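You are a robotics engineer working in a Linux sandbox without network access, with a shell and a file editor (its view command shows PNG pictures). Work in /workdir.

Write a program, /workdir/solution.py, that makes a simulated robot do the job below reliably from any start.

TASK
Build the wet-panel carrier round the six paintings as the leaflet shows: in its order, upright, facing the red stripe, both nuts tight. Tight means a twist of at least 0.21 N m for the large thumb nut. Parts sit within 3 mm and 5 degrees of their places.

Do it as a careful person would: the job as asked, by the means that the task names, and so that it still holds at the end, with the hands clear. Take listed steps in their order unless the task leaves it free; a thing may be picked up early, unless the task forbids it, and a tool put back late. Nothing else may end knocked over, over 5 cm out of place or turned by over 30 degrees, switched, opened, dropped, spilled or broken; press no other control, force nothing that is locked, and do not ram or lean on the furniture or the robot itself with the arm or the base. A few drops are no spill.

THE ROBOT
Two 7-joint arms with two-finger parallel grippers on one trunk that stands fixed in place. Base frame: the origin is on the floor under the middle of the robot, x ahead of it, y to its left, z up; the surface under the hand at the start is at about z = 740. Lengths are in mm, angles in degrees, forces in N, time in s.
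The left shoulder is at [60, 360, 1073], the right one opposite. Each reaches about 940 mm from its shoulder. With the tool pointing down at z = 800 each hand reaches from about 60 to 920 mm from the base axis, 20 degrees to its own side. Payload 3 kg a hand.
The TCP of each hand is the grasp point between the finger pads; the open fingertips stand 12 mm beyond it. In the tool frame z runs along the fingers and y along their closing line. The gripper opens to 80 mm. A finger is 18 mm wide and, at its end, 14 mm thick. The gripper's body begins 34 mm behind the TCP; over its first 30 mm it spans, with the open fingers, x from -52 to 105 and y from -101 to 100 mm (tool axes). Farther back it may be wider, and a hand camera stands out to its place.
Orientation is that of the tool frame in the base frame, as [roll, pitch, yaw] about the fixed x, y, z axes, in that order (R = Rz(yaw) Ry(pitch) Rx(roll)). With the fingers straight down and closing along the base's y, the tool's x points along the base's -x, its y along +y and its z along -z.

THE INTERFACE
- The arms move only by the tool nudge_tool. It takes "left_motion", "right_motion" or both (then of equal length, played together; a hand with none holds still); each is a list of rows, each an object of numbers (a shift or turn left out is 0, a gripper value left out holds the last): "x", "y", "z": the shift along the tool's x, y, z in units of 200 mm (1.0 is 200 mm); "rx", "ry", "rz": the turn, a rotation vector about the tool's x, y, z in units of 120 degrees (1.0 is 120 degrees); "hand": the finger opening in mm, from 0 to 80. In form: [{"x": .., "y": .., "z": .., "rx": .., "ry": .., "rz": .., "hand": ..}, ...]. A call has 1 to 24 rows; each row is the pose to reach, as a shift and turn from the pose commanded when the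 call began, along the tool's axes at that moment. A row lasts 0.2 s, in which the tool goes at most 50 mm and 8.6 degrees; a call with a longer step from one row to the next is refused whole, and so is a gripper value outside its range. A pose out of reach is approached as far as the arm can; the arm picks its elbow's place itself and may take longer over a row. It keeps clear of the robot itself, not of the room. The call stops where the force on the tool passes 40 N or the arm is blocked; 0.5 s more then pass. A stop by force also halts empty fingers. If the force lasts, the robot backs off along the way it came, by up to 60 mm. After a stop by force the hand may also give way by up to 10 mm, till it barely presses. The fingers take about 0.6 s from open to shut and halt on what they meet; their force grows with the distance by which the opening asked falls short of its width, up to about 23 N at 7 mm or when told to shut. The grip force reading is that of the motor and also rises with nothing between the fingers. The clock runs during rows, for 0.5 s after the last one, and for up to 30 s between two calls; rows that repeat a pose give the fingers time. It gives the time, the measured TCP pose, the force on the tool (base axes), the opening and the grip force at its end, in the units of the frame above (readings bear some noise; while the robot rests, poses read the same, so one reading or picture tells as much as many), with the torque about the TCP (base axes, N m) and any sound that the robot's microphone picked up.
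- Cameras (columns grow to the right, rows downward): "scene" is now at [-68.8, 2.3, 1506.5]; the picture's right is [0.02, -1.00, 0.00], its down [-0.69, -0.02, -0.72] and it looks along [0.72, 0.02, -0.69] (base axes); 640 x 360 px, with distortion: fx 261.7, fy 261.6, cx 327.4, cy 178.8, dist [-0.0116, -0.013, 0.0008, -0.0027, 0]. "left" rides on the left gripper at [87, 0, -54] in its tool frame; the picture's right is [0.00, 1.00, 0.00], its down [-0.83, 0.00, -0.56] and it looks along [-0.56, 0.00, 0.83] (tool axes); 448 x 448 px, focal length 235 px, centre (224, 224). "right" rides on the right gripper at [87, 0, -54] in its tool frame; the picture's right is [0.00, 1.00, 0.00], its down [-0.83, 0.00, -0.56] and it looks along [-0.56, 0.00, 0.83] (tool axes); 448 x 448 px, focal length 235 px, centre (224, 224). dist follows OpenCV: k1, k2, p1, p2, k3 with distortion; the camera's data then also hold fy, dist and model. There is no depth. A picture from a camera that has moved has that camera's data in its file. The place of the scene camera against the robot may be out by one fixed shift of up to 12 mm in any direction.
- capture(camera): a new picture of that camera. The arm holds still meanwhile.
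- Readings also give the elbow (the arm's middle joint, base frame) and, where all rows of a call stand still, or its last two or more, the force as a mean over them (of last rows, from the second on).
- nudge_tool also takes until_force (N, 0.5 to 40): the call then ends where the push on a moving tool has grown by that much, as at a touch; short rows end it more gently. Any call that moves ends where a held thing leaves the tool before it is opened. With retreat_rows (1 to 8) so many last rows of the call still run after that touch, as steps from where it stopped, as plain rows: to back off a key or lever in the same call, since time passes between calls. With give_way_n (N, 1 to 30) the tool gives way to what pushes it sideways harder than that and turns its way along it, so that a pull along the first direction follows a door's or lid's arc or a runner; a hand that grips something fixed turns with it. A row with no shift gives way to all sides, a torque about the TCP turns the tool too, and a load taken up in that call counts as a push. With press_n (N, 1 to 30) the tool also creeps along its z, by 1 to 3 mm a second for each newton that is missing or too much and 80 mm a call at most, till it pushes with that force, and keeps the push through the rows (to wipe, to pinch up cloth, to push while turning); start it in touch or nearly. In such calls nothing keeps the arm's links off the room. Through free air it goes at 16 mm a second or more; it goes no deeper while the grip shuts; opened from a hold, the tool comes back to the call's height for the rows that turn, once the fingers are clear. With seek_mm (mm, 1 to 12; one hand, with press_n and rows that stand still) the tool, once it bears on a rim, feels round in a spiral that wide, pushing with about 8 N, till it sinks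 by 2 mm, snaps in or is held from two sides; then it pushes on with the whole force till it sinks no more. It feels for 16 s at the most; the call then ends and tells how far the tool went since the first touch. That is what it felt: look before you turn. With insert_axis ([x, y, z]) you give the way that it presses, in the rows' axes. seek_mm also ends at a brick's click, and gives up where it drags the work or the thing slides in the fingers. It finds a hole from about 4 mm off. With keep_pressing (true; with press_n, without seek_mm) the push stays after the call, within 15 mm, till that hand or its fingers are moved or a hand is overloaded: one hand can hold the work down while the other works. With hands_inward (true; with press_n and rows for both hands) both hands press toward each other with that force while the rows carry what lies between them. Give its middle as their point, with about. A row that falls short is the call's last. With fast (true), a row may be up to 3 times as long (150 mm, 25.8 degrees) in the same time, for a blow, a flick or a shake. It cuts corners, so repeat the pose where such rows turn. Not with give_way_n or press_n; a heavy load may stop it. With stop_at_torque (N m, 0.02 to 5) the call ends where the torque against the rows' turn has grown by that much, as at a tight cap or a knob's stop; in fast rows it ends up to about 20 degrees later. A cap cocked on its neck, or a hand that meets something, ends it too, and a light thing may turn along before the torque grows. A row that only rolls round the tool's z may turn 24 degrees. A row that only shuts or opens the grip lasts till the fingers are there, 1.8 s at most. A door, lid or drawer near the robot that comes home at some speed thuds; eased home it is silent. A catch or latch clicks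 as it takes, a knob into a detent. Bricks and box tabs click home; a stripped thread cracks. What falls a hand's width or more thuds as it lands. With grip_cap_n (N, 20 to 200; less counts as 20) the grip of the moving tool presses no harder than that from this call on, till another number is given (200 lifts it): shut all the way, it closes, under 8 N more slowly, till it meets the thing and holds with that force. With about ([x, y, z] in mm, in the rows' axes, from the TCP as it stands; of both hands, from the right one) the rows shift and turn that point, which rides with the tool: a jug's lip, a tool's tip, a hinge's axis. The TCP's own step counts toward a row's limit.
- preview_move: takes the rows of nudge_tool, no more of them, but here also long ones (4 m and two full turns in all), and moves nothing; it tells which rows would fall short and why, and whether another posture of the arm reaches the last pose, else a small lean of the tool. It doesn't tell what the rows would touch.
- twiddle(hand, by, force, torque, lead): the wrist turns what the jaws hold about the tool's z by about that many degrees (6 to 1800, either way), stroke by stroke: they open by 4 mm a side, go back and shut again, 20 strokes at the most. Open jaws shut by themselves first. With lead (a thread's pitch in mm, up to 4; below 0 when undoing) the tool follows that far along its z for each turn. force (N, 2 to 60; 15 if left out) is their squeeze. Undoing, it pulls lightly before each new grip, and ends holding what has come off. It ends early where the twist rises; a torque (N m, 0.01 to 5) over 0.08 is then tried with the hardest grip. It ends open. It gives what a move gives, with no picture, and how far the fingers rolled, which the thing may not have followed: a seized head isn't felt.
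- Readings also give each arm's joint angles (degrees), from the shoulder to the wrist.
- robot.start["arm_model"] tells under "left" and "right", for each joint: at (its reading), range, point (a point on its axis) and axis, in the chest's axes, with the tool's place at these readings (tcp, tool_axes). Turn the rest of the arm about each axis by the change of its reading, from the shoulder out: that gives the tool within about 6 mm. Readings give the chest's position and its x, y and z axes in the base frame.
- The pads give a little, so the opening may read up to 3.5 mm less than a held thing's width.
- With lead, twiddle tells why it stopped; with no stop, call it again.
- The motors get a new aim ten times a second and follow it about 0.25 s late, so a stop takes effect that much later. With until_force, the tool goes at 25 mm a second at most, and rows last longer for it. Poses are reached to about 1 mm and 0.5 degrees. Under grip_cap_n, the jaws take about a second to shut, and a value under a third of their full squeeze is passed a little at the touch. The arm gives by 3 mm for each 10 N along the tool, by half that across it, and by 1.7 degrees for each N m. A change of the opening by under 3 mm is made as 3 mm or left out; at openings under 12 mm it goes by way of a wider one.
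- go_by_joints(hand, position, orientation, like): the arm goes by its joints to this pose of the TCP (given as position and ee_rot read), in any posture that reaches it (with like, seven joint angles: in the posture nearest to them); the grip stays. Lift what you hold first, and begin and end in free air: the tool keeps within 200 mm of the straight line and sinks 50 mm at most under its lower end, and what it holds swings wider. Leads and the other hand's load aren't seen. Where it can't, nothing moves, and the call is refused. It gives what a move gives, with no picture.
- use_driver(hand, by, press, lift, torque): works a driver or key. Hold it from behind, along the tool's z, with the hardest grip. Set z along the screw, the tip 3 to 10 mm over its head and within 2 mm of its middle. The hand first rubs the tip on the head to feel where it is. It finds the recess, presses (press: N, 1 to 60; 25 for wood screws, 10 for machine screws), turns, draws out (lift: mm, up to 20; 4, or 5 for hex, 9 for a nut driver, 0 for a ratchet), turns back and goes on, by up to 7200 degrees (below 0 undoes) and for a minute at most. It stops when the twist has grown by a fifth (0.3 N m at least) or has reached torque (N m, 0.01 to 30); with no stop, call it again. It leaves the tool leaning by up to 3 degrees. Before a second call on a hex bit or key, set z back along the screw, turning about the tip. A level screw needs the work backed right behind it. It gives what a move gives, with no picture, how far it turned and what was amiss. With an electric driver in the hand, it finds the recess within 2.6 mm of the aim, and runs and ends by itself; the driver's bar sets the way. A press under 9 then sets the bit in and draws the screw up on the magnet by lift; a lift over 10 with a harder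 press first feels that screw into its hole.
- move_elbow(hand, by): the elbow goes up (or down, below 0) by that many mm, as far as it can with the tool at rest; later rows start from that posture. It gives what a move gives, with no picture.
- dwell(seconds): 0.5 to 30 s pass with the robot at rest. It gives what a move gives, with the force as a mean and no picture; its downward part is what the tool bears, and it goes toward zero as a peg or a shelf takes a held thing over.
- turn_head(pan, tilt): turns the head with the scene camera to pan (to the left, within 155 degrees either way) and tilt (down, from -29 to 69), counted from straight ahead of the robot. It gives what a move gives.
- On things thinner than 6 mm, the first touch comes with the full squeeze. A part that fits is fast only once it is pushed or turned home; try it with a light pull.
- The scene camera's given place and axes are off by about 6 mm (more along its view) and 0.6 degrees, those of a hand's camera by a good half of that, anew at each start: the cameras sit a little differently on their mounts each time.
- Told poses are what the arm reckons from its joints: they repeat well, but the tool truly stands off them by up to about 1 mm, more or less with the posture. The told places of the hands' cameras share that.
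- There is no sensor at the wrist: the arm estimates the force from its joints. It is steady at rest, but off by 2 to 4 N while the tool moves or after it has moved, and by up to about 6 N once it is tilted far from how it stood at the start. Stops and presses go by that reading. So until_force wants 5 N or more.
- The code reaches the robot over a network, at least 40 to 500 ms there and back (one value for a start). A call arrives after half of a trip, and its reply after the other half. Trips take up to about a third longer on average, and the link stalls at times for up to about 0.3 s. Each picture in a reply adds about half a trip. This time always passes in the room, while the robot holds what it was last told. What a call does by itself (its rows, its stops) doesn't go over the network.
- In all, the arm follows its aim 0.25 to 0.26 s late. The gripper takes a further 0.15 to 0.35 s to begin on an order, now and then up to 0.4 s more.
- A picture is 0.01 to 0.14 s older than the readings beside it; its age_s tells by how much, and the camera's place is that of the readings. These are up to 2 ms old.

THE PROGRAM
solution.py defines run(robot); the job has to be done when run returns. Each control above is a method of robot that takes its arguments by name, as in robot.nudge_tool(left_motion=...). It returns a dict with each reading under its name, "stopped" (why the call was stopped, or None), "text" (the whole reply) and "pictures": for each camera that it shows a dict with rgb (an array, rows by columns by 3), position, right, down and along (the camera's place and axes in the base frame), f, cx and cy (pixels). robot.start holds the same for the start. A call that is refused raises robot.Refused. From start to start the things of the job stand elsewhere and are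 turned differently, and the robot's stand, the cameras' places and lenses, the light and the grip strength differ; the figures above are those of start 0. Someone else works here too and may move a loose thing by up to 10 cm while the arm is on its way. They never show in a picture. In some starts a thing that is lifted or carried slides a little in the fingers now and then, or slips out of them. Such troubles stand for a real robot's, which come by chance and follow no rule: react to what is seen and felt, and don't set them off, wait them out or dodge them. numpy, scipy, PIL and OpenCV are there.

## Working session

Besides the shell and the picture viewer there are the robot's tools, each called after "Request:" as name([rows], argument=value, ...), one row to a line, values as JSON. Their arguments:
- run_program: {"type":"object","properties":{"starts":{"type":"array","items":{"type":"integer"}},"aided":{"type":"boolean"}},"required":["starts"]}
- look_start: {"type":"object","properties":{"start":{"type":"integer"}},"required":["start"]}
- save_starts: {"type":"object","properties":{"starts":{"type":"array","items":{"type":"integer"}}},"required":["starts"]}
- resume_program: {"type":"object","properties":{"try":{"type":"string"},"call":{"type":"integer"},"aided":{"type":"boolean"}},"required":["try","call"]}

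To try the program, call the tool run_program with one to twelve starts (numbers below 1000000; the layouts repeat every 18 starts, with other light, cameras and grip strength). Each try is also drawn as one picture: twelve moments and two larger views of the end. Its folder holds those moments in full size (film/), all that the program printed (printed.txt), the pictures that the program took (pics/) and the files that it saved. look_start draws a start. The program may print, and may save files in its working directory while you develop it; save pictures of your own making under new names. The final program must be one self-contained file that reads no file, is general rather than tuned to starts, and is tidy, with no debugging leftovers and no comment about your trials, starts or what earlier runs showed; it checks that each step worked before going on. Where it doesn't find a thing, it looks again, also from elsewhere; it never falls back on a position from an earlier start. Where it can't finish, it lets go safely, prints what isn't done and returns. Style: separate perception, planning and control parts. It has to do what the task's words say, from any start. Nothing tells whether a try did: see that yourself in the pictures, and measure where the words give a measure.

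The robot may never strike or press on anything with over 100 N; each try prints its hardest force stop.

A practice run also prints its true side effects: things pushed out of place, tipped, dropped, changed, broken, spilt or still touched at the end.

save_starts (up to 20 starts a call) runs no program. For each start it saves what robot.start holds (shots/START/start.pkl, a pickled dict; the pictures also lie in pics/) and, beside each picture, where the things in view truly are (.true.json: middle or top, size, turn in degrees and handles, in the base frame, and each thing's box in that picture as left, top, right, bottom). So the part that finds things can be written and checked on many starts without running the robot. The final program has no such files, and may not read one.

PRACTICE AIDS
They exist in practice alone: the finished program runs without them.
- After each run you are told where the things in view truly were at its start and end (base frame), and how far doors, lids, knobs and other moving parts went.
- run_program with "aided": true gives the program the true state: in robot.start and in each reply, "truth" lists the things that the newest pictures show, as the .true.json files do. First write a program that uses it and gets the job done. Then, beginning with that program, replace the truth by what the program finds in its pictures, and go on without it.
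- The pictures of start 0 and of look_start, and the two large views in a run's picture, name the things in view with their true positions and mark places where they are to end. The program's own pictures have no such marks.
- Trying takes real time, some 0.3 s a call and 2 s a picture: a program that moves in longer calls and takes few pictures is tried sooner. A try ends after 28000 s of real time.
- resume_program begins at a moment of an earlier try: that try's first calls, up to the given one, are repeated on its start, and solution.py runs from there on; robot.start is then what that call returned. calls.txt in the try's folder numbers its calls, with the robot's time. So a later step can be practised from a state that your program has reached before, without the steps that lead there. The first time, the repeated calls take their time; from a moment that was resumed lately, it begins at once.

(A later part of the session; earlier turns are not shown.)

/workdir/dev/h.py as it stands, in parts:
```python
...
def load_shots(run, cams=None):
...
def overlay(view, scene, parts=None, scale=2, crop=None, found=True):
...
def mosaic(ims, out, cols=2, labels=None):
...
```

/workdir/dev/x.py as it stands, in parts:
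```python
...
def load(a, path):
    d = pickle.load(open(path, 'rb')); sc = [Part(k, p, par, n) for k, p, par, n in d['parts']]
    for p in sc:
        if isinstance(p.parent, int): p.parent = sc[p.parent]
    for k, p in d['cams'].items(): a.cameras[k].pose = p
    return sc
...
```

Request:
run_program(starts=[0,1,2,3,4,5,6,7,8], aided=true)

```text
start 0: the program ran to its end; ended at 52 s after 36 calls; force stops 0; side effects: none; picture: runs/033_start0/film.png
truly, at the start (base frame, mm): carrier floor middle [806.0, 86.0, 816.0], turned 127.0 degrees; grooved end wall middle [729.0, 466.0, 805.0], turned -104.0 degrees; plywood guard middle [673.0, 336.0, 763.0], turned -91.0 degrees; grooved end wall middle [711.0, -326.0, 805.0], turned 100.0 degrees; plywood guard middle [729.0, -160.0, 763.0], turned -104.0 degrees; landscape painting middle [826.0, -184.0, 795.0], turned -104.0 degrees; landscape painting middle [713.0, 335.0, 795.0], turned -91.0 degrees; landscape painting middle [884.0, -199.0, 795.0], turned -104.0 degrees; landscape painting middle [833.0, 334.0, 795.0], turned -91.0 degrees; landscape painting middle [767.0, -170.0, 795.0], turned -104.0 degrees; landscape painting middle [773.0, 335.0, 795.0], turned -91.0 degrees; clamping bar middle [611.0, 39.0, 746.0], turned 90.0 degrees; carrying handle middle [596.0, 371.0, 767.0], turned 81.0 degrees; large thumb nut middle [584.0, -196.0, 747.0], turned 55.0 degrees; large thumb nut middle [599.0, -294.0, 747.0], turned -66.0 degrees; mortised block middle [711.0, -326.0, 748.0], turned -80.0 degrees
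truly, at the end (base frame, mm): carrier floor middle [806.0, 86.0, 816.0], turned 127.0 degrees; grooved end wall middle [729.0, 466.0, 805.0], turned -104.0 degrees; plywood guard middle [673.0, 336.0, 763.0], turned -91.0 degrees; grooved end wall middle [711.0, -326.0, 805.0], turned 100.0 degrees; plywood guard middle [729.0, -160.0, 763.0], turned -104.0 degrees; landscape painting middle [826.0, -184.0, 795.0], turned -104.0 degrees; landscape painting middle [713.0, 335.0, 795.0], turned -91.0 degrees; landscape painting middle [884.0, -199.0, 795.0], turned -104.0 degrees; landscape painting middle [833.0, 334.0, 795.0], turned -91.0 degrees; landscape painting middle [767.0, -170.0, 795.0], turned -104.0 degrees; landscape painting middle [773.0, 335.0, 795.0], turned -91.0 degrees; clamping bar middle [611.0, 39.0, 746.0], turned 90.0 degrees; carrying handle middle [596.0, 371.0, 767.0], turned 81.0 degrees; large thumb nut middle [584.0, -196.0, 747.0], turned 55.0 degrees; large thumb nut middle [599.0, -294.0, 747.0], turned -66.0 degrees

start 1: the program ran to its end; ended at 58 s after 36 calls; force stops 0; side effects: none; picture: runs/033_start1/film.png
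truly, at the start (base frame, mm): carrier floor middle [658.0, 95.0, 816.0], turned 97.0 degrees; grooved end wall middle [660.0, 536.0, 805.0], turned -95.0 degrees; plywood guard middle [646.0, 385.0, 763.0], turned -85.0 degrees; grooved end wall middle [753.0, -344.0, 805.0], turned 73.0 degrees; plywood guard middle [559.0, -164.0, 763.0], turned -98.0 degrees; landscape painting middle [658.0, -178.0, 795.0], turned -98.0 degrees; landscape painting middle [686.0, 389.0, 795.0], turned -85.0 degrees; landscape painting middle [717.0, -185.0, 795.0], turned -98.0 degrees; landscape painting middle [805.0, 399.0, 795.0], turned -85.0 degrees; landscape painting middle [598.0, -170.0, 795.0], turned -98.0 degrees; landscape painting middle [745.0, 394.0, 795.0], turned -85.0 degrees; clamping bar middle [481.0, 116.0, 746.0], turned 78.0 degrees; carrying handle middle [501.0, 411.0, 767.0], turned -71.0 degrees; large thumb nut middle [830.0, 113.0, 747.0], turned -69.0 degrees; large thumb nut middle [820.0, -162.0, 747.0], turned 163.0 degrees; slotted drying block middle [638.0, -175.0, 750.0], turned -98.0 degrees
truly, at the end (base frame, mm): carrier floor middle [658.0, 95.0, 816.0], turned 97.0 degrees; grooved end wall middle [660.0, 536.0, 805.0], turned -95.0 degrees; plywood guard middle [646.0, 385.0, 763.0], turned -85.0 degrees; grooved end wall middle [753.0, -344.0, 805.0], turned 73.0 degrees; plywood guard middle [559.0, -164.0, 763.0], turned -98.0 degrees; landscape painting middle [658.0, -178.0, 795.0], turned -98.0 degrees; landscape painting middle [686.0, 389.0, 795.0], turned -85.0 degrees; landscape painting middle [717.0, -185.0, 795.0], turned -98.0 degrees; landscape painting middle [805.0, 399.0, 795.0], turned -85.0 degrees;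 landscape painting middle [598.0, -170.0, 795.0], turned -98.0 degrees; landscape painting middle [745.0, 394.0, 795.0], turned -85.0 degrees; clamping bar middle [481.0, 116.0, 746.0], turned 78.0 degrees; carrying handle middle [501.0, 411.0, 767.0], turned -71.0 degrees; large thumb nut middle [830.0, 113.0, 747.0], turned -69.0 degrees; large thumb nut middle [820.0, -162.0, 747.0], turned 163.0 degrees

start 2: the program ran to its end; ended at 61 s after 36 calls; force stops 0; side effects: none; picture: runs/033_start2/film.png
truly, at the start (base frame, mm): carrier floor middle [723.0, 98.0, 816.0], turned -75.0 degrees; grooved end wall middle [749.0, 513.0, 805.0], turned -84.0 degrees; plywood guard middle [646.0, 388.0, 763.0], turned -96.0 degrees; grooved end wall middle [795.0, -314.0, 805.0], turned 79.0 degrees; plywood guard middle [651.0, -197.0, 763.0], turned -64.0 degrees; landscape painting middle [741.0, -153.0, 795.0], turned -64.0 degrees; landscape painting middle [686.0, 384.0, 795.0], turned -96.0 degrees; landscape painting middle [795.0, -127.0, 795.0], turned -64.0 degrees; landscape painting middle [805.0, 371.0, 795.0], turned -96.0 degrees; landscape painting middle [687.0, -179.0, 795.0], turned -64.0 degrees; landscape painting middle [745.0, 377.0, 795.0], turned -96.0 degrees; clamping bar middle [561.0, 181.0, 746.0], turned -96.0 degrees; carrying handle middle [536.0, 543.0, 767.0], turned 96.0 degrees; large thumb nut middle [514.0, 10.0, 747.0], turned 165.0 degrees; large thumb nut middle [647.0, -348.0, 747.0], turned 27.0 degrees; slotted drying block middle [723.0, -162.0, 750.0], turned -64.0 degrees
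truly, at the end (base frame, mm): carrier floor middle [723.0, 98.0, 816.0], turned -75.0 degrees; grooved end wall middle [749.0, 513.0, 805.0], turned -84.0 degrees; plywood guard middle [646.0, 388.0, 763.0], turned -96.0 degrees; grooved end wall middle [795.0, -314.0, 805.0], turned 79.0 degrees; plywood guard middle [651.0, -197.0, 763.0], turned -64.0 degrees; landscape painting middle [741.0, -153.0, 795.0], turned -64.0 degrees; landscape painting middle [686.0, 384.0, 795.0], turned -96.0 degrees; landscape painting middle [795.0, -127.0, 795.0], turned -64.0 degrees; landscape painting middle [805.0, 371.0, 795.0], turned -96.0 degrees; landscape painting middle [687.0, -179.0, 795.0], turned -64.0 degrees; landscape painting middle [745.0, 377.0, 795.0], turned -96.0 degrees; clamping bar middle [561.0, 181.0, 746.0], turned -96.0 degrees; carrying handle middle [536.0, 543.0, 767.0], turned 96.0 degrees; large thumb nut middle [514.0, 10.0, 747.0], turned 165.0 degrees; large thumb nut middle [647.0, -348.0, 747.0], turned 27.0 degrees

start 3: the program ran to its end; ended at 56 s after 36 calls; force stops 0; side effects: none; picture: runs/033_start3/film.png
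truly, at the start (base frame, mm): carrier floor middle [631.0, 11.0, 816.0], turned 9.0 degrees; grooved end wall middle [589.0, 406.0, 805.0], turned -77.0 degrees; plywood guard middle [553.0, 224.0, 763.0], turned -81.0 degrees; grooved end wall middle [513.0, -439.0, 805.0], turned 66.0 degrees; plywood guard middle [567.0, -238.0, 763.0], turned -81.0 degrees; landscape painting middle [666.0, -222.0, 795.0], turned -81.0 degrees; landscape painting middle [593.0, 230.0, 795.0], turned -81.0 degrees; landscape painting middle [725.0, -213.0, 795.0], turned -81.0 degrees; landscape painting middle [712.0, 248.0, 795.0], turned -81.0 degrees; landscape painting middle [607.0, -232.0, 795.0], turned -81.0 degrees; landscape painting middle [652.0, 239.0, 795.0], turned -81.0 degrees; clamping bar middle [433.0, -4.0, 746.0], turned -92.0 degrees; carrying handle middle [471.0, 300.0, 767.0], turned 88.0 degrees; large thumb nut middle [508.0, -143.0, 747.0], turned 0.0 degrees; large thumb nut middle [629.0, -510.0, 747.0], turned 38.0 degrees; slotted drying block middle [633.0, 236.0, 750.0], turned -81.0 degrees
truly, at the end (base frame, mm): carrier floor middle [631.0, 11.0, 816.0], turned 9.0 degrees; grooved end wall middle [589.0, 406.0, 805.0], turned -77.0 degrees; plywood guard middle [553.0, 224.0, 763.0], turned -81.0 degrees; grooved end wall middle [513.0, -439.0, 805.0], turned 66.0 degrees; plywood guard middle [567.0, -238.0, 763.0], turned -81.0 degrees; landscape painting middle [666.0, -222.0, 795.0], turned -81.0 degrees; landscape painting middle [593.0, 230.0, 795.0], turned -81.0 degrees; landscape painting middle [725.0, -213.0, 795.0], turned -81.0 degrees; landscape painting middle [712.0, 248.0, 795.0], turned -81.0 degrees; landscape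 painting middle [607.0, -232.0, 795.0], turned -81.0 degrees; landscape painting middle [652.0, 239.0, 795.0], turned -81.0 degrees; clamping bar middle [433.0, -4.0, 746.0], turned -92.0 degrees; carrying handle middle [471.0, 300.0, 767.0], turned 88.0 degrees; large thumb nut middle [508.0, -143.0, 747.0], turned 0.0 degrees; large thumb nut middle [629.0, -510.0, 747.0], turned 38.0 degrees; mortised block middle [513.0, -439.0, 748.0], turned -114.0 degrees

start 4: the program ran to its end; ended at 57 s after 36 calls; force stops 0; side effects: none; picture: runs/033_start4/film.png
truly, at the start (base frame, mm): carrier floor middle [781.0, 146.0, 816.0], turned -102.0 degrees; grooved end wall middle [711.0, 580.0, 805.0], turned -113.0 degrees; plywood guard middle [682.0, 405.0, 763.0], turned -74.0 degrees; grooved end wall middle [777.0, -272.0, 805.0], turned 87.0 degrees; plywood guard middle [606.0, -149.0, 763.0], turned -70.0 degrees; landscape painting middle [700.0, -114.0, 795.0], turned -70.0 degrees; landscape painting middle [720.0, 416.0, 795.0], turned -74.0 degrees; landscape painting middle [756.0, -94.0, 795.0], turned -70.0 degrees; landscape painting middle [835.0, 449.0, 795.0], turned -74.0 degrees; landscape painting middle [643.0, -135.0, 795.0], turned -70.0 degrees; landscape painting middle [778.0, 433.0, 795.0], turned -74.0 degrees; clamping bar middle [549.0, 131.0, 746.0], turned 90.0 degrees; carrying handle middle [485.0, 363.0, 767.0], turned -88.0 degrees; large thumb nut middle [638.0, 179.0, 747.0], turned -124.0 degrees; large thumb nut middle [883.0, -158.0, 747.0], turned 98.0 degrees; slotted drying block middle [681.0, -121.0, 750.0], turned -70.0 degrees
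truly, at the end (base frame, mm): carrier floor middle [781.0, 146.0, 816.0], turned -102.0 degrees; grooved end wall middle [711.0, 580.0, 805.0], turned -113.0 degrees; plywood guard middle [682.0, 405.0, 763.0], turned -74.0 degrees; grooved end wall middle [777.0, -272.0, 805.0], turned 87.0 degrees; plywood guard middle [606.0, -149.0, 763.0], turned -70.0 degrees; landscape painting middle [700.0, -114.0, 795.0], turned -70.0 degrees; landscape painting middle [720.0, 416.0, 795.0], turned -74.0 degrees; landscape painting middle [756.0, -94.0, 795.0], turned -70.0 degrees; landscape painting middle [835.0, 449.0, 795.0], turned -74.0 degrees; landscape painting middle [643.0, -135.0, 795.0], turned -70.0 degrees; landscape painting middle [778.0, 433.0, 795.0], turned -74.0 degrees; clamping bar middle [549.0, 131.0, 746.0], turned 90.0 degrees; carrying handle middle [485.0, 363.0, 767.0], turned -88.0 degrees; large thumb nut middle [638.0, 179.0, 747.0], turned -124.0 degrees

start 5: the program ran to its end; ended at 60 s after 36 calls; force stops 0; side effects: none; picture: runs/033_start5/film.png
truly, at the start (base frame, mm): carrier floor middle [729.0, 33.0, 816.0], turned -177.0 degrees; grooved end wall middle [694.0, 482.0, 805.0], turned -97.0 degrees; plywood guard middle [674.0, 332.0, 763.0], turned -93.0 degrees; grooved end wall middle [806.0, -361.0, 805.0], turned 92.0 degrees; plywood guard middle [748.0, -196.0, 763.0], turned -86.0 degrees; landscape painting middle [847.0, -189.0, 795.0], turned -86.0 degrees; landscape painting middle [714.0, 330.0, 795.0], turned -93.0 degrees; landscape painting middle [907.0, -184.0, 795.0], turned -86.0 degrees; landscape painting middle [834.0, 323.0, 795.0], turned -93.0 degrees;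 landscape painting middle [788.0, -193.0, 795.0], turned -86.0 degrees; landscape painting middle [774.0, 326.0, 795.0], turned -93.0 degrees; clamping bar middle [520.0, -121.0, 746.0], turned -77.0 degrees; carrying handle middle [615.0, 281.0, 767.0], turned -93.0 degrees; large thumb nut middle [549.0, 183.0, 747.0], turned -10.0 degrees; large thumb nut middle [542.0, 76.0, 747.0], turned -165.0 degrees; slotted drying block middle [754.0, 328.0, 750.0], turned -93.0 degrees
truly, at the end (base frame, mm): carrier floor middle [729.0, 33.0, 816.0], turned -177.0 degrees; grooved end wall middle [694.0, 482.0, 805.0], turned -97.0 degrees; plywood guard middle [674.0, 332.0, 763.0], turned -93.0 degrees; grooved end wall middle [806.0, -361.0, 805.0], turned 92.0 degrees; plywood guard middle [748.0, -196.0, 763.0], turned -86.0 degrees; landscape painting middle [847.0, -189.0, 795.0], turned -86.0 degrees; landscape painting middle [714.0, 330.0, 795.0], turned -93.0 degrees; landscape painting middle [907.0, -184.0, 795.0], turned -86.0 degrees; landscape painting middle [834.0, 323.0, 795.0], turned -93.0 degrees; landscape painting middle [788.0, -193.0, 795.0], turned -86.0 degrees; landscape painting middle [774.0, 326.0, 795.0], turned -93.0 degrees; clamping bar middle [520.0, -121.0, 746.0], turned -77.0 degrees; carrying handle middle [615.0, 281.0, 767.0], turned -93.0 degrees; large thumb nut middle [549.0, 183.0, 747.0], turned -10.0 degrees; large thumb nut middle [542.0, 76.0, 747.0], turned -165.0 degrees

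start 6: the program ran to its end; ended at 60 s after 36 calls; force stops 0; side effects: none; picture: runs/033_start6/film.png
truly, at the start (base frame, mm): carrier floor middle [642.0, 29.0, 816.0], turned 4.0 degrees; grooved end wall middle [632.0, 439.0, 805.0], turned -54.0 degrees; plywood guard middle [687.0, 234.0, 763.0], turned -100.0 degrees; grooved end wall middle [702.0, -440.0, 805.0], turned 100.0 degrees; plywood guard middle [472.0, -198.0, 763.0], turned -97.0 degrees; landscape painting middle [571.0, -209.0, 795.0], turned -97.0 degrees; landscape painting middle [727.0, 228.0, 795.0], turned -100.0 degrees; landscape painting middle [631.0, -216.0, 795.0], turned -97.0 degrees; landscape painting middle [845.0, 208.0, 795.0], turned -100.0 degrees; landscape painting middle [512.0, -202.0, 795.0], turned -97.0 degrees; landscape painting middle [786.0, 218.0, 795.0], turned -100.0 degrees; clamping bar middle [450.0, 63.0, 746.0], turned -91.0 degrees; carrying handle middle [511.0, 276.0, 767.0], turned 93.0 degrees; large thumb nut middle [583.0, -368.0, 747.0], turned 123.0 degrees; large thumb nut middle [814.0, -307.0, 747.0], turned -82.0 degrees; slotted drying block middle [552.0, -207.0, 750.0], turned -97.0 degrees
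truly, at the end (base frame, mm): carrier floor middle [642.0, 29.0, 816.0], turned 4.0 degrees; grooved end wall middle [632.0, 439.0, 805.0], turned -54.0 degrees; plywood guard middle [687.0, 234.0, 763.0], turned -100.0 degrees; grooved end wall middle [702.0, -440.0, 805.0], turned 100.0 degrees; plywood guard middle [472.0, -198.0, 763.0], turned -97.0 degrees; landscape painting middle [571.0, -209.0, 795.0], turned -97.0 degrees; landscape painting middle [727.0, 228.0, 795.0], turned -100.0 degrees; landscape painting middle [631.0, -216.0, 795.0], turned -97.0 degrees; landscape painting middle [845.0, 208.0, 795.0], turned -100.0 degrees; landscape painting middle [512.0, -202.0, 795.0], turned -97.0 degrees; landscape painting middle [786.0, 218.0, 795.0], turned -100.0 degrees; clamping bar middle [450.0, 63.0, 746.0], turned -91.0 degrees; carrying handle middle [511.0, 276.0, 767.0], turned 93.0 degrees; large thumb nut middle [583.0, -368.0, 747.0], turned 123.0 degrees; large thumb nut middle [814.0, -307.0, 747.0], turned -82.0 degrees

start 7: the program ran to its end; ended at 54 s after 36 calls; force stops 0; side effects: none; picture: runs/033_start7/film.png
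truly, at the start (base frame, mm): carrier floor middle [737.0, 54.0, 816.0], turned -173.0 degrees; grooved end wall middle [713.0, 529.0, 805.0], turned -89.0 degrees; plywood guard middle [730.0, 319.0, 763.0], turned -59.0 degrees; grooved end wall middle [661.0, -354.0, 805.0], turned 111.0 degrees; plywood guard middle [681.0, -185.0, 763.0], turned -90.0 degrees; landscape painting middle [781.0, -184.0, 795.0], turned -90.0 degrees; landscape painting middle [764.0, 339.0, 795.0], turned -59.0 degrees; landscape painting middle [841.0, -184.0, 795.0], turned -90.0 degrees; landscape painting middle [867.0, 401.0, 795.0], turned -59.0 degrees; landscape painting middle [721.0, -184.0, 795.0], turned -90.0 degrees; landscape painting middle [816.0, 370.0, 795.0], turned -59.0 degrees; clamping bar middle [560.0, 100.0, 746.0], turned -90.0 degrees; carrying handle middle [497.0, 198.0, 767.0], turned 95.0 degrees; large thumb nut middle [577.0, -146.0, 747.0], turned 17.0 degrees; large thumb nut middle [492.0, -283.0, 747.0], turned -7.0 degrees; mortised block middle [661.0, -354.0, 748.0], turned -69.0 degrees
truly, at the end (base frame, mm): carrier floor middle [737.0, 54.0, 816.0], turned -173.0 degrees; grooved end wall middle [713.0, 529.0, 805.0], turned -89.0 degrees; plywood guard middle [730.0, 319.0, 763.0], turned -59.0 degrees; grooved end wall middle [661.0, -354.0, 805.0], turned 111.0 degrees; plywood guard middle [681.0, -185.0, 763.0], turned -90.0 degrees; landscape painting middle [781.0, -184.0, 795.0], turned -90.0 degrees; landscape painting middle [764.0, 339.0, 795.0], turned -59.0 degrees; landscape painting middle [841.0, -184.0, 795.0], turned -90.0 degrees; landscape painting middle [867.0, 401.0, 795.0], turned -59.0 degrees; landscape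 painting middle [721.0, -184.0, 795.0], turned -90.0 degrees; landscape painting middle [816.0, 370.0, 795.0], turned -59.0 degrees; clamping bar middle [560.0, 100.0, 746.0], turned -90.0 degrees; carrying handle middle [497.0, 198.0, 767.0], turned 95.0 degrees; large thumb nut middle [577.0, -146.0, 747.0], turned 17.0 degrees; large thumb nut middle [492.0, -283.0, 747.0], turned -7.0 degrees

start 8: the program ran to its end; ended at 57 s after 36 calls; force stops 0; side effects: none; picture: runs/033_start8/film.png
truly, at the start (base frame, mm): carrier floor middle [798.0, 53.0, 816.0], turned -175.0 degrees; grooved end wall middle [734.0, 507.0, 805.0], turned -107.0 degrees; plywood guard middle [684.0, 339.0, 763.0], turned -94.0 degrees; grooved end wall middle [706.0, -345.0, 805.0], turned 65.0 degrees; plywood guard middle [729.0, -156.0, 763.0], turned -88.0 degrees; landscape painting middle [829.0, -152.0, 795.0], turned -88.0 degrees; landscape painting middle [724.0, 336.0, 795.0], turned -94.0 degrees; landscape painting middle [889.0, -150.0, 795.0], turned -88.0 degrees; landscape painting middle [843.0, 327.0, 795.0], turned -94.0 degrees; landscape painting middle [769.0, -154.0, 795.0], turned -88.0 degrees; landscape painting middle [784.0, 332.0, 795.0], turned -94.0 degrees; clamping bar middle [563.0, 143.0, 746.0], turned -106.0 degrees; carrying handle middle [583.0, 482.0, 767.0], turned 88.0 degrees; large thumb nut middle [469.0, 74.0, 747.0], turned -99.0 degrees; large thumb nut middle [511.0, -41.0, 747.0], turned -62.0 degrees; mortised block middle [706.0, -345.0, 748.0], turned -115.0 degrees
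truly, at the end (base frame, mm): carrier floor middle [798.0, 53.0, 816.0], turned -175.0 degrees; grooved end wall middle [734.0, 507.0, 805.0], turned -107.0 degrees; plywood guard middle [684.0, 339.0, 763.0], turned -94.0 degrees; grooved end wall middle [706.0, -345.0, 805.0], turned 65.0 degrees; plywood guard middle [729.0, -156.0, 763.0], turned -88.0 degrees; landscape painting middle [829.0, -152.0, 795.0], turned -88.0 degrees; landscape painting middle [724.0, 336.0, 795.0], turned -94.0 degrees; landscape painting middle [889.0, -150.0, 795.0], turned -88.0 degrees; landscape painting middle [843.0, 327.0, 795.0], turned -94.0 degrees; landscape painting middle [769.0, -154.0, 795.0], turned -88.0 degrees; landscape painting middle [784.0, 332.0, 795.0], turned -94.0 degrees; clamping bar middle [563.0, 143.0, 746.0], turned -106.0 degrees; carrying handle middle [583.0, 482.0, 767.0], turned 88.0 degrees; large thumb nut middle [469.0, 74.0, 747.0], turned -99.0 degrees; large thumb nut middle [511.0, -41.0, 747.0], turned -62.0 degrees
```

Request:
run_program(starts=[9,10,11,12,13,14,15,16,17], aided=true)

```text
start 9: the program ran to its end; ended at 69 s after 36 calls; force stops 0; side effects: none; picture: runs/034_start9/film.png
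truly, at the start (base frame, mm): carrier floor middle [662.0, 31.0, 816.0], turned -91.0 degrees; grooved end wall middle [565.0, 448.0, 805.0], turned -97.0 degrees; plywood guard middle [529.0, 310.0, 763.0], turned -102.0 degrees; grooved end wall middle [575.0, -429.0, 805.0], turned 72.0 degrees; plywood guard middle [564.0, -289.0, 763.0], turned -77.0 degrees; landscape painting middle [661.0, -267.0, 795.0], turned -77.0 degrees; landscape painting middle [568.0, 302.0, 795.0], turned -102.0 degrees; landscape painting middle [720.0, -253.0, 795.0], turned -77.0 degrees; landscape painting middle [685.0, 276.0, 795.0], turned -102.0 degrees; landscape painting middle [603.0, -280.0, 795.0], turned -77.0 degrees; landscape painting middle [627.0, 289.0, 795.0], turned -102.0 degrees; clamping bar middle [492.0, -45.0, 746.0], turned 111.0 degrees; carrying handle middle [453.0, 239.0, 767.0], turned -88.0 degrees; large thumb nut middle [478.0, -205.0, 747.0], turned 178.0 degrees; large thumb nut middle [776.0, -386.0, 747.0], turned -111.0 degrees; slotted drying block middle [607.0, 293.0, 750.0], turned -102.0 degrees
truly, at the end (base frame, mm): carrier floor middle [662.0, 31.0, 816.0], turned -91.0 degrees; grooved end wall middle [565.0, 448.0, 805.0], turned -97.0 degrees; plywood guard middle [529.0, 310.0, 763.0], turned -102.0 degrees; grooved end wall middle [575.0, -429.0, 805.0], turned 72.0 degrees; plywood guard middle [564.0, -289.0, 763.0], turned -77.0 degrees; landscape painting middle [661.0, -267.0, 795.0], turned -77.0 degrees; landscape painting middle [568.0, 302.0, 795.0], turned -102.0 degrees; landscape painting middle [720.0, -253.0, 795.0], turned -77.0 degrees; landscape painting middle [685.0, 276.0, 795.0], turned -102.0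 degrees; landscape painting middle [603.0, -280.0, 795.0], turned -77.0 degrees; landscape painting middle [627.0, 289.0, 795.0], turned -102.0 degrees; clamping bar middle [492.0, -45.0, 746.0], turned 111.0 degrees; carrying handle middle [453.0, 239.0, 767.0], turned -88.0 degrees; large thumb nut middle [478.0, -205.0, 747.0], turned 178.0 degrees

start 10: the program ran to its end; ended at 66 s after 36 calls; force stops 0; side effects: none; picture: runs/034_start10/film.png
truly, at the start (base frame, mm): carrier floor middle [782.0, 219.0, 816.0], turned -83.0 degrees; grooved end wall middle [719.0, 607.0, 805.0], turned -92.0 degrees; plywood guard middle [647.0, 478.0, 763.0], turned -88.0 degrees; grooved end wall middle [882.0, -231.0, 805.0], turned 78.0 degrees; plywood guard middle [627.0, -95.0, 763.0], turned -79.0 degrees; landscape painting middle [725.0, -75.0, 795.0], turned -79.0 degrees; landscape painting middle [687.0, 480.0, 795.0], turned -88.0 degrees; landscape painting middle [784.0, -63.0, 795.0], turned -79.0 degrees; landscape painting middle [807.0, 484.0, 795.0], turned -88.0 degrees; landscape painting middle [666.0, -87.0, 795.0], turned -79.0 degrees; landscape painting middle [747.0, 482.0, 795.0], turned -88.0 degrees; clamping bar middle [609.0, 197.0, 746.0], turned -92.0 degrees; carrying handle middle [572.0, 450.0, 767.0], turned -103.0 degrees; large thumb nut middle [535.0, 273.0, 747.0], turned 49.0 degrees; large thumb nut middle [538.0, 207.0, 747.0], turned -26.0 degrees; slotted drying block middle [705.0, -79.0, 750.0], turned -79.0 degrees
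truly, at the end (base frame, mm): carrier floor middle [782.0, 219.0, 816.0], turned -83.0 degrees; grooved end wall middle [719.0, 607.0, 805.0], turned -92.0 degrees; plywood guard middle [647.0, 478.0, 763.0], turned -88.0 degrees; grooved end wall middle [882.0, -231.0, 805.0], turned 78.0 degrees; plywood guard middle [627.0, -95.0, 763.0], turned -79.0 degrees; landscape painting middle [725.0, -75.0, 795.0], turned -79.0 degrees; landscape painting middle [687.0, 480.0, 795.0], turned -88.0 degrees; landscape painting middle [784.0, -63.0, 795.0], turned -79.0 degrees; landscape painting middle [807.0, 484.0, 795.0], turned -88.0 degrees; landscape painting middle [666.0, -87.0, 795.0], turned -79.0 degrees; landscape painting middle [747.0, 482.0, 795.0], turned -88.0 degrees; clamping bar middle [609.0, 197.0, 746.0], turned -92.0 degrees; carrying handle middle [572.0, 450.0, 767.0], turned -103.0 degrees; large thumb nut middle [535.0, 273.0, 747.0], turned 49.0 degrees; large thumb nut middle [538.0, 207.0, 747.0], turned -26.0 degrees

start 11: the program ran to its end; ended at 53 s after 36 calls; force stops 0; side effects: none; picture: runs/034_start11/film.png
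truly, at the start (base frame, mm): carrier floor middle [709.0, 200.0, 816.0], turned -117.0 degrees; grooved end wall middle [747.0, 634.0, 805.0], turned -86.0 degrees; plywood guard middle [552.0, 476.0, 763.0], turned -86.0 degrees; grooved end wall middle [672.0, -232.0, 805.0], turned 78.0 degrees; plywood guard middle [665.0, -66.0, 763.0], turned -105.0 degrees; landscape painting middle [761.0, -92.0, 795.0], turned -105.0 degrees; landscape painting middle [592.0, 479.0, 795.0], turned -86.0 degrees; landscape painting middle [819.0, -108.0, 795.0], turned -105.0 degrees; landscape painting middle [712.0, 488.0, 795.0], turned -86.0 degrees; landscape painting middle [703.0, -76.0, 795.0], turned -105.0 degrees; landscape painting middle [652.0, 483.0, 795.0], turned -86.0 degrees; clamping bar middle [527.0, 148.0, 746.0], turned -97.0 degrees; carrying handle middle [435.0, 486.0, 767.0], turned -99.0 degrees; large thumb nut middle [451.0, -9.0, 747.0], turned -138.0 degrees; large thumb nut middle [454.0, 165.0, 747.0], turned -14.0 degrees; slotted drying block middle [632.0, 482.0, 750.0], turned -86.0 degrees
truly, at the end (base frame, mm): carrier floor middle [709.0, 200.0, 816.0], turned -117.0 degrees; grooved end wall middle [747.0, 634.0, 805.0], turned -86.0 degrees; plywood guard middle [552.0, 476.0, 763.0], turned -86.0 degrees; grooved end wall middle [672.0, -232.0, 805.0], turned 78.0 degrees; plywood guard middle [665.0, -66.0, 763.0], turned -105.0 degrees; landscape painting middle [761.0, -92.0, 795.0], turned -105.0 degrees; landscape painting middle [592.0, 479.0, 795.0], turned -86.0 degrees; landscape painting middle [819.0, -108.0, 795.0], turned -105.0 degrees; landscape painting middle [712.0, 488.0, 795.0], turned -86.0 degrees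; landscape painting middle [703.0, -76.0, 795.0], turned -105.0 degrees; landscape painting middle [652.0, 483.0, 795.0], turned -86.0 degrees; clamping bar middle [527.0, 148.0, 746.0], turned -97.0 degrees; carrying handle middle [435.0, 486.0, 767.0], turned -99.0 degrees; large thumb nut middle [451.0, -9.0, 747.0], turned -138.0 degrees; large thumb nut middle [454.0, 165.0, 747.0], turned -14.0 degrees

start 12: the program ran to its end; ended at 62 s after 36 calls; force stops 0; side effects: none; picture: runs/034_start12/film.png
truly, at the start (base frame, mm): carrier floor middle [762.0, 163.0, 816.0], turned 175.0 degrees; grooved end wall middle [717.0, 547.0, 805.0], turned -102.0 degrees; plywood guard middle [625.0, 393.0, 763.0], turned -90.0 degrees; grooved end wall middle [701.0, -353.0, 805.0], turned 94.0 degrees; plywood guard middle [700.0, -119.0, 763.0], turned -96.0 degrees; landscape painting middle [799.0, -131.0, 795.0], turned -96.0 degrees; landscape painting middle [665.0, 393.0, 795.0], turned -90.0 degrees; landscape painting middle [859.0, -137.0, 795.0], turned -96.0 degrees; landscape painting middle [785.0, 393.0, 795.0], turned -90.0 degrees; landscape painting middle [740.0, -124.0, 795.0], turned -96.0 degrees; landscape painting middle [725.0, 393.0, 795.0], turned -90.0 degrees; clamping bar middle [564.0, 64.0, 746.0], turned 94.0 degrees; carrying handle middle [513.0, 368.0, 767.0], turned -96.0 degrees; large thumb nut middle [810.0, -283.0, 747.0], turned -125.0 degrees; large thumb nut middle [635.0, -33.0, 747.0], turned 6.0 degrees; slotted drying block middle [779.0, -128.0, 750.0], turned -96.0 degrees
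truly, at the end (base frame, mm): carrier floor middle [762.0, 163.0, 816.0], turned 175.0 degrees; grooved end wall middle [717.0, 547.0, 805.0], turned -102.0 degrees; plywood guard middle [625.0, 393.0, 763.0], turned -90.0 degrees; grooved end wall middle [701.0, -353.0, 805.0], turned 94.0 degrees; plywood guard middle [700.0, -119.0, 763.0], turned -96.0 degrees; landscape painting middle [799.0, -131.0, 795.0], turned -96.0 degrees; landscape painting middle [665.0, 393.0, 795.0], turned -90.0 degrees; landscape painting middle [859.0, -137.0, 795.0], turned -96.0 degrees; landscape painting middle [785.0, 393.0, 795.0], turned -90.0 degrees; landscape painting middle [740.0, -124.0, 795.0], turned -96.0 degrees; landscape painting middle [725.0, 393.0, 795.0], turned -90.0 degrees; clamping bar middle [564.0, 64.0, 746.0], turned 94.0 degrees; carrying handle middle [513.0, 368.0, 767.0], turned -96.0 degrees; large thumb nut middle [810.0, -283.0, 747.0], turned -125.0 degrees; large thumb nut middle [635.0, -33.0, 747.0], turned 6.0 degrees

start 13: the program ran to its end; ended at 54 s after 36 calls; force stops 0; side effects: none; picture: runs/034_start13/film.png
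truly, at the start (base frame, mm): carrier floor middle [695.0, 55.0, 816.0], turned 101.0 degrees; grooved end wall middle [568.0, 471.0, 805.0], turned -82.0 degrees; plywood guard middle [565.0, 273.0, 763.0], turned -68.0 degrees; grooved end wall middle [575.0, -396.0, 805.0], turned 73.0 degrees; plywood guard middle [513.0, -172.0, 763.0], turned -100.0 degrees; landscape painting middle [611.0, -189.0, 795.0], turned -100.0 degrees; landscape painting middle [602.0, 289.0, 795.0], turned -68.0 degrees; landscape painting middle [671.0, -199.0, 795.0], turned -100.0 degrees; landscape painting middle [713.0, 334.0, 795.0], turned -68.0 degrees; landscape painting middle [552.0, -178.0, 795.0], turned -100.0 degrees; landscape painting middle [658.0, 311.0, 795.0], turned -68.0 degrees; clamping bar middle [430.0, -267.0, 746.0], turned 89.0 degrees; carrying handle middle [429.0, 349.0, 767.0], turned -99.0 degrees; large thumb nut middle [379.0, 103.0, 747.0], turned 23.0 degrees; large thumb nut middle [447.0, 26.0, 747.0], turned 95.0 degrees; slotted drying block middle [639.0, 304.0, 750.0], turned -68.0 degrees
truly, at the end (base frame, mm): carrier floor middle [695.0, 55.0, 816.0], turned 101.0 degrees; grooved end wall middle [568.0, 471.0, 805.0], turned -82.0 degrees; plywood guard middle [565.0, 273.0, 763.0], turned -68.0 degrees; grooved end wall middle [575.0, -396.0, 805.0], turned 73.0 degrees; plywood guard middle [513.0, -172.0, 763.0], turned -100.0 degrees; landscape painting middle [611.0, -189.0, 795.0], turned -100.0 degrees; landscape painting middle [602.0, 289.0, 795.0], turned -68.0 degrees; landscape painting middle [671.0, -199.0, 795.0], turned -100.0 degrees; landscape painting middle [713.0, 334.0, 795.0], turned -68.0 degrees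; landscape painting middle [552.0, -178.0, 795.0], turned -100.0 degrees; landscape painting middle [658.0, 311.0, 795.0], turned -68.0 degrees; clamping bar middle [430.0, -267.0, 746.0], turned 89.0 degrees; carrying handle middle [429.0, 349.0, 767.0], turned -99.0 degrees; large thumb nut middle [379.0, 103.0, 747.0], turned 23.0 degrees; large thumb nut middle [447.0, 26.0, 747.0], turned 95.0 degrees; mortised block middle [568.0, 471.0, 748.0], turned -82.0 degrees

start 14: the program ran to its end; ended at 57 s after 36 calls; force stops 0; side effects: none; picture: runs/034_start14/film.png
truly, at the start (base frame, mm): carrier floor middle [635.0, 73.0, 816.0], turned 17.0 degrees; grooved end wall middle [658.0, 480.0, 805.0], turned -117.0 degrees; plywood guard middle [551.0, 292.0, 763.0], turned -86.0 degrees; grooved end wall middle [698.0, -296.0, 805.0], turned 77.0 degrees; plywood guard middle [645.0, -169.0, 763.0], turned -83.0 degrees; landscape painting middle [744.0, -157.0, 795.0], turned -83.0 degrees; landscape painting middle [591.0, 295.0, 795.0], turned -86.0 degrees; landscape painting middle [803.0, -149.0, 795.0], turned -83.0 degrees; landscape painting middle [711.0, 304.0, 795.0], turned -86.0 degrees; landscape painting middle [684.0, -164.0, 795.0], turned -83.0 degrees; landscape painting middle [651.0, 299.0, 795.0], turned -86.0 degrees; clamping bar middle [443.0, 107.0, 746.0], turned -97.0 degrees; carrying handle middle [431.0, 361.0, 767.0], turned -57.0 degrees; large thumb nut middle [657.0, -420.0, 747.0], turned -39.0 degrees; large thumb nut middle [474.0, -209.0, 747.0], turned 61.0 degrees; slotted drying block middle [631.0, 298.0, 750.0], turned -86.0 degrees
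truly, at the end (base frame, mm): carrier floor middle [635.0, 73.0, 816.0], turned 17.0 degrees; grooved end wall middle [658.0, 480.0, 805.0], turned -117.0 degrees; plywood guard middle [551.0, 292.0, 763.0], turned -86.0 degrees; grooved end wall middle [698.0, -296.0, 805.0], turned 77.0 degrees; plywood guard middle [645.0, -169.0, 763.0], turned -83.0 degrees; landscape painting middle [744.0, -157.0, 795.0], turned -83.0 degrees; landscape painting middle [591.0, 295.0, 795.0], turned -86.0 degrees; landscape painting middle [803.0, -149.0, 795.0], turned -83.0 degrees; landscape painting middle [711.0, 304.0, 795.0], turned -86.0 degrees; landscape painting middle [684.0, -164.0, 795.0], turned -83.0 degrees; landscape painting middle [651.0, 299.0, 795.0], turned -86.0 degrees; clamping bar middle [443.0, 107.0, 746.0], turned -97.0 degrees; carrying handle middle [431.0, 361.0, 767.0], turned -57.0 degrees; large thumb nut middle [657.0, -420.0, 747.0], turned -39.0 degrees; large thumb nut middle [474.0, -209.0, 747.0], turned 61.0 degrees

start 15: the program ran to its end; ended at 59 s after 36 calls; force stops 0; side effects: none; picture: runs/034_start15/film.png
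truly, at the start (base frame, mm): carrier floor middle [639.0, 237.0, 816.0], turned 12.0 degrees; grooved end wall middle [708.0, 619.0, 805.0], turned -85.0 degrees; plywood guard middle [574.0, 455.0, 763.0], turned -88.0 degrees; grooved end wall middle [671.0, -220.0, 805.0], turned 96.0 degrees; plywood guard middle [559.0, -96.0, 763.0], turned -91.0 degrees; landscape painting middle [659.0, -97.0, 795.0], turned -91.0 degrees; landscape painting middle [614.0, 457.0, 795.0], turned -88.0 degrees; landscape painting middle [719.0, -97.0, 795.0], turned -91.0 degrees; landscape painting middle [734.0, 460.0, 795.0], turned -88.0 degrees; landscape painting middle [599.0, -96.0, 795.0], turned -91.0 degrees; landscape painting middle [674.0, 458.0, 795.0], turned -88.0 degrees; clamping bar middle [435.0, 245.0, 746.0], turned 80.0 degrees; carrying handle middle [461.0, 542.0, 767.0], turned 111.0 degrees; large thumb nut middle [475.0, -88.0, 747.0], turned -112.0 degrees; large thumb nut middle [495.0, -242.0, 747.0], turned -27.0 degrees; slotted drying block middle [654.0, 458.0, 750.0], turned -88.0 degrees
truly, at the end (base frame, mm): carrier floor middle [639.0, 237.0, 816.0], turned 12.0 degrees; grooved end wall middle [708.0, 619.0, 805.0], turned -85.0 degrees; plywood guard middle [574.0, 455.0, 763.0], turned -88.0 degrees; grooved end wall middle [671.0, -220.0, 805.0], turned 96.0 degrees; plywood guard middle [559.0, -96.0, 763.0], turned -91.0 degrees; landscape painting middle [659.0, -97.0, 795.0], turned -91.0 degrees; landscape painting middle [614.0, 457.0, 795.0], turned -88.0 degrees; landscape painting middle [719.0, -97.0, 795.0], turned -91.0 degrees; landscape painting middle [734.0, 460.0, 795.0], turned -88.0 degrees; landscape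 painting middle [599.0, -96.0, 795.0], turned -91.0 degrees; landscape painting middle [674.0, 458.0, 795.0], turned -88.0 degrees; clamping bar middle [435.0, 245.0, 746.0], turned 80.0 degrees; carrying handle middle [461.0, 542.0, 767.0], turned 111.0 degrees; large thumb nut middle [475.0, -88.0, 747.0], turned -112.0 degrees; large thumb nut middle [495.0, -242.0, 747.0], turned -27.0 degrees

start 16: the program ran to its end; ended at 61 s after 36 calls; force stops 0; side effects: none; picture: runs/034_start16/film.png
truly, at the start (base frame, mm): carrier floor middle [634.0, 46.0, 816.0], turned 61.0 degrees; grooved end wall middle [661.0, 486.0, 805.0], turned -111.0 degrees; plywood guard middle [443.0, 289.0, 763.0], turned -81.0 degrees; grooved end wall middle [573.0, -381.0, 805.0], turned 102.0 degrees; plywood guard middle [483.0, -195.0, 763.0], turned -91.0 degrees; landscape painting middle [583.0, -197.0, 795.0], turned -91.0 degrees; landscape painting middle [482.0, 295.0, 795.0], turned -81.0 degrees; landscape painting middle [643.0, -198.0, 795.0], turned -91.0 degrees; landscape painting middle [601.0, 315.0, 795.0], turned -81.0 degrees; landscape painting middle [523.0, -195.0, 795.0], turned -91.0 degrees; landscape painting middle [541.0, 305.0, 795.0], turned -81.0 degrees; clamping bar middle [384.0, -154.0, 746.0], turned -73.0 degrees; carrying handle middle [359.0, 224.0, 767.0], turned 75.0 degrees; large thumb nut middle [422.0, -309.0, 747.0], turned -121.0 degrees; large thumb nut middle [537.0, -314.0, 747.0], turned 87.0 degrees; slotted drying block middle [563.0, -196.0, 750.0], turned -91.0 degrees
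truly, at the end (base frame, mm): carrier floor middle [634.0, 46.0, 816.0], turned 61.0 degrees; grooved end wall middle [661.0, 486.0, 805.0], turned -111.0 degrees; plywood guard middle [443.0, 289.0, 763.0], turned -81.0 degrees; grooved end wall middle [573.0, -381.0, 805.0], turned 102.0 degrees; plywood guard middle [483.0, -195.0, 763.0], turned -91.0 degrees; landscape painting middle [583.0, -197.0, 795.0], turned -91.0 degrees; landscape painting middle [482.0, 295.0, 795.0], turned -81.0 degrees; landscape painting middle [643.0, -198.0, 795.0], turned -91.0 degrees; landscape painting middle [601.0, 315.0, 795.0], turned -81.0 degrees; landscape painting middle [523.0, -195.0, 795.0], turned -91.0 degrees; landscape painting middle [541.0, 305.0, 795.0], turned -81.0 degrees; clamping bar middle [384.0, -154.0, 746.0], turned -73.0 degrees; carrying handle middle [359.0, 224.0, 767.0], turned 75.0 degrees; large thumb nut middle [422.0, -309.0, 747.0], turned -121.0 degrees; large thumb nut middle [537.0, -314.0, 747.0], turned 87.0 degrees

start 17: the program ran to its end; ended at 55 s after 36 calls; force stops 0; side effects: none; picture: runs/034_start17/film.png
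truly, at the start (base frame, mm): carrier floor middle [711.0, 80.0, 816.0], turned -143.0 degrees; grooved end wall middle [751.0, 508.0, 805.0], turned -112.0 degrees; plywood guard middle [605.0, 380.0, 763.0], turned -106.0 degrees; grooved end wall middle [615.0, -327.0, 805.0], turned 86.0 degrees; plywood guard middle [615.0, -180.0, 763.0], turned -91.0 degrees; landscape painting middle [715.0, -182.0, 795.0], turned -91.0 degrees; landscape painting middle [644.0, 369.0, 795.0], turned -106.0 degrees; landscape painting middle [775.0, -183.0, 795.0], turned -91.0 degrees; landscape painting middle [759.0, 335.0, 795.0], turned -106.0 degrees; landscape painting middle [655.0, -181.0, 795.0], turned -91.0 degrees; landscape painting middle [701.0, 352.0, 795.0], turned -106.0 degrees; clamping bar middle [501.0, 82.0, 746.0], turned -83.0 degrees; carrying handle middle [496.0, 377.0, 767.0], turned -111.0 degrees; large thumb nut middle [422.0, 180.0, 747.0], turned -18.0 degrees; large thumb nut middle [514.0, -84.0, 747.0], turned 77.0 degrees; slotted drying block middle [695.0, -182.0, 750.0], turned -91.0 degrees
truly, at the end (base frame, mm): carrier floor middle [711.0, 80.0, 816.0], turned -143.0 degrees; grooved end wall middle [751.0, 508.0, 805.0], turned -112.0 degrees; plywood guard middle [605.0, 380.0, 763.0], turned -106.0 degrees; grooved end wall middle [615.0, -327.0, 805.0], turned 86.0 degrees; plywood guard middle [615.0, -180.0, 763.0], turned -91.0 degrees; landscape painting middle [715.0, -182.0, 795.0], turned -91.0 degrees; landscape painting middle [644.0, 369.0, 795.0], turned -106.0 degrees; landscape painting middle [775.0, -183.0, 795.0], turned -91.0 degrees; landscape painting middle [759.0, 335.0, 795.0], turned -106.0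 degrees; landscape painting middle [655.0, -181.0, 795.0], turned -91.0 degrees; landscape painting middle [701.0, 352.0, 795.0], turned -106.0 degrees; clamping bar middle [501.0, 82.0, 746.0], turned -83.0 degrees; carrying handle middle [496.0, 377.0, 767.0], turned -111.0 degrees; large thumb nut middle [422.0, 180.0, 747.0], turned -18.0 degrees; large thumb nut middle [514.0, -84.0, 747.0], turned 77.0 degrees
```

```bash
cd /workdir/dev && cat >> h.py <<'E'

def survey_run(i): return f'/workdir/runs/{33 if i < 9 else 34:03d}_start{i}'
E
cat > t15.py <<'E'
from h import *
L={}
for i in range(18):
    S=pickle.load(open(survey_run(i)+'/shots.pkl','rb'))
    f=[t for _,_,r in S for t in r['truth'] if t['name'] not in ('landscape painting','grooved end wall','plywood guard','large thumb nut','carrier floor','clamping bar','carrying handle','slotted drying block','mortised block')]
    L[i]={(t['name'],tuple(t['centre']),t['yaw'],tuple(t['size'])) for t in f}; print(i,L[i])
V,c=load_shots(survey_run(8))
mosaic([cv2.resize(overlay(v,[],[],1),(336,336),interpolation=cv2.INTER_AREA) for v in V[1:]],'../tmp/a.png',5)
E
python t15.py
```

```text
0 set()
1 set()
2 set()
3 {('leaflet', (941.0, 54.0, 873.0), -102.0, (420.0, 193.0, 265.0))}
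4 set()
5 set()
6 set()
7 set()
8 set()
9 set()
10 set()
11 {('leaflet', (994.0, 117.0, 873.0), -86.0, (420.0, 193.0, 265.0))}
12 set()
13 set()
14 set()
15 {('leaflet', (948.0, 305.0, 873.0), -91.0, (420.0, 193.0, 265.0))}
16 {('leaflet', (877.0, 1.0, 873.0), -89.0, (420.0, 193.0, 265.0))}
17 set()
```

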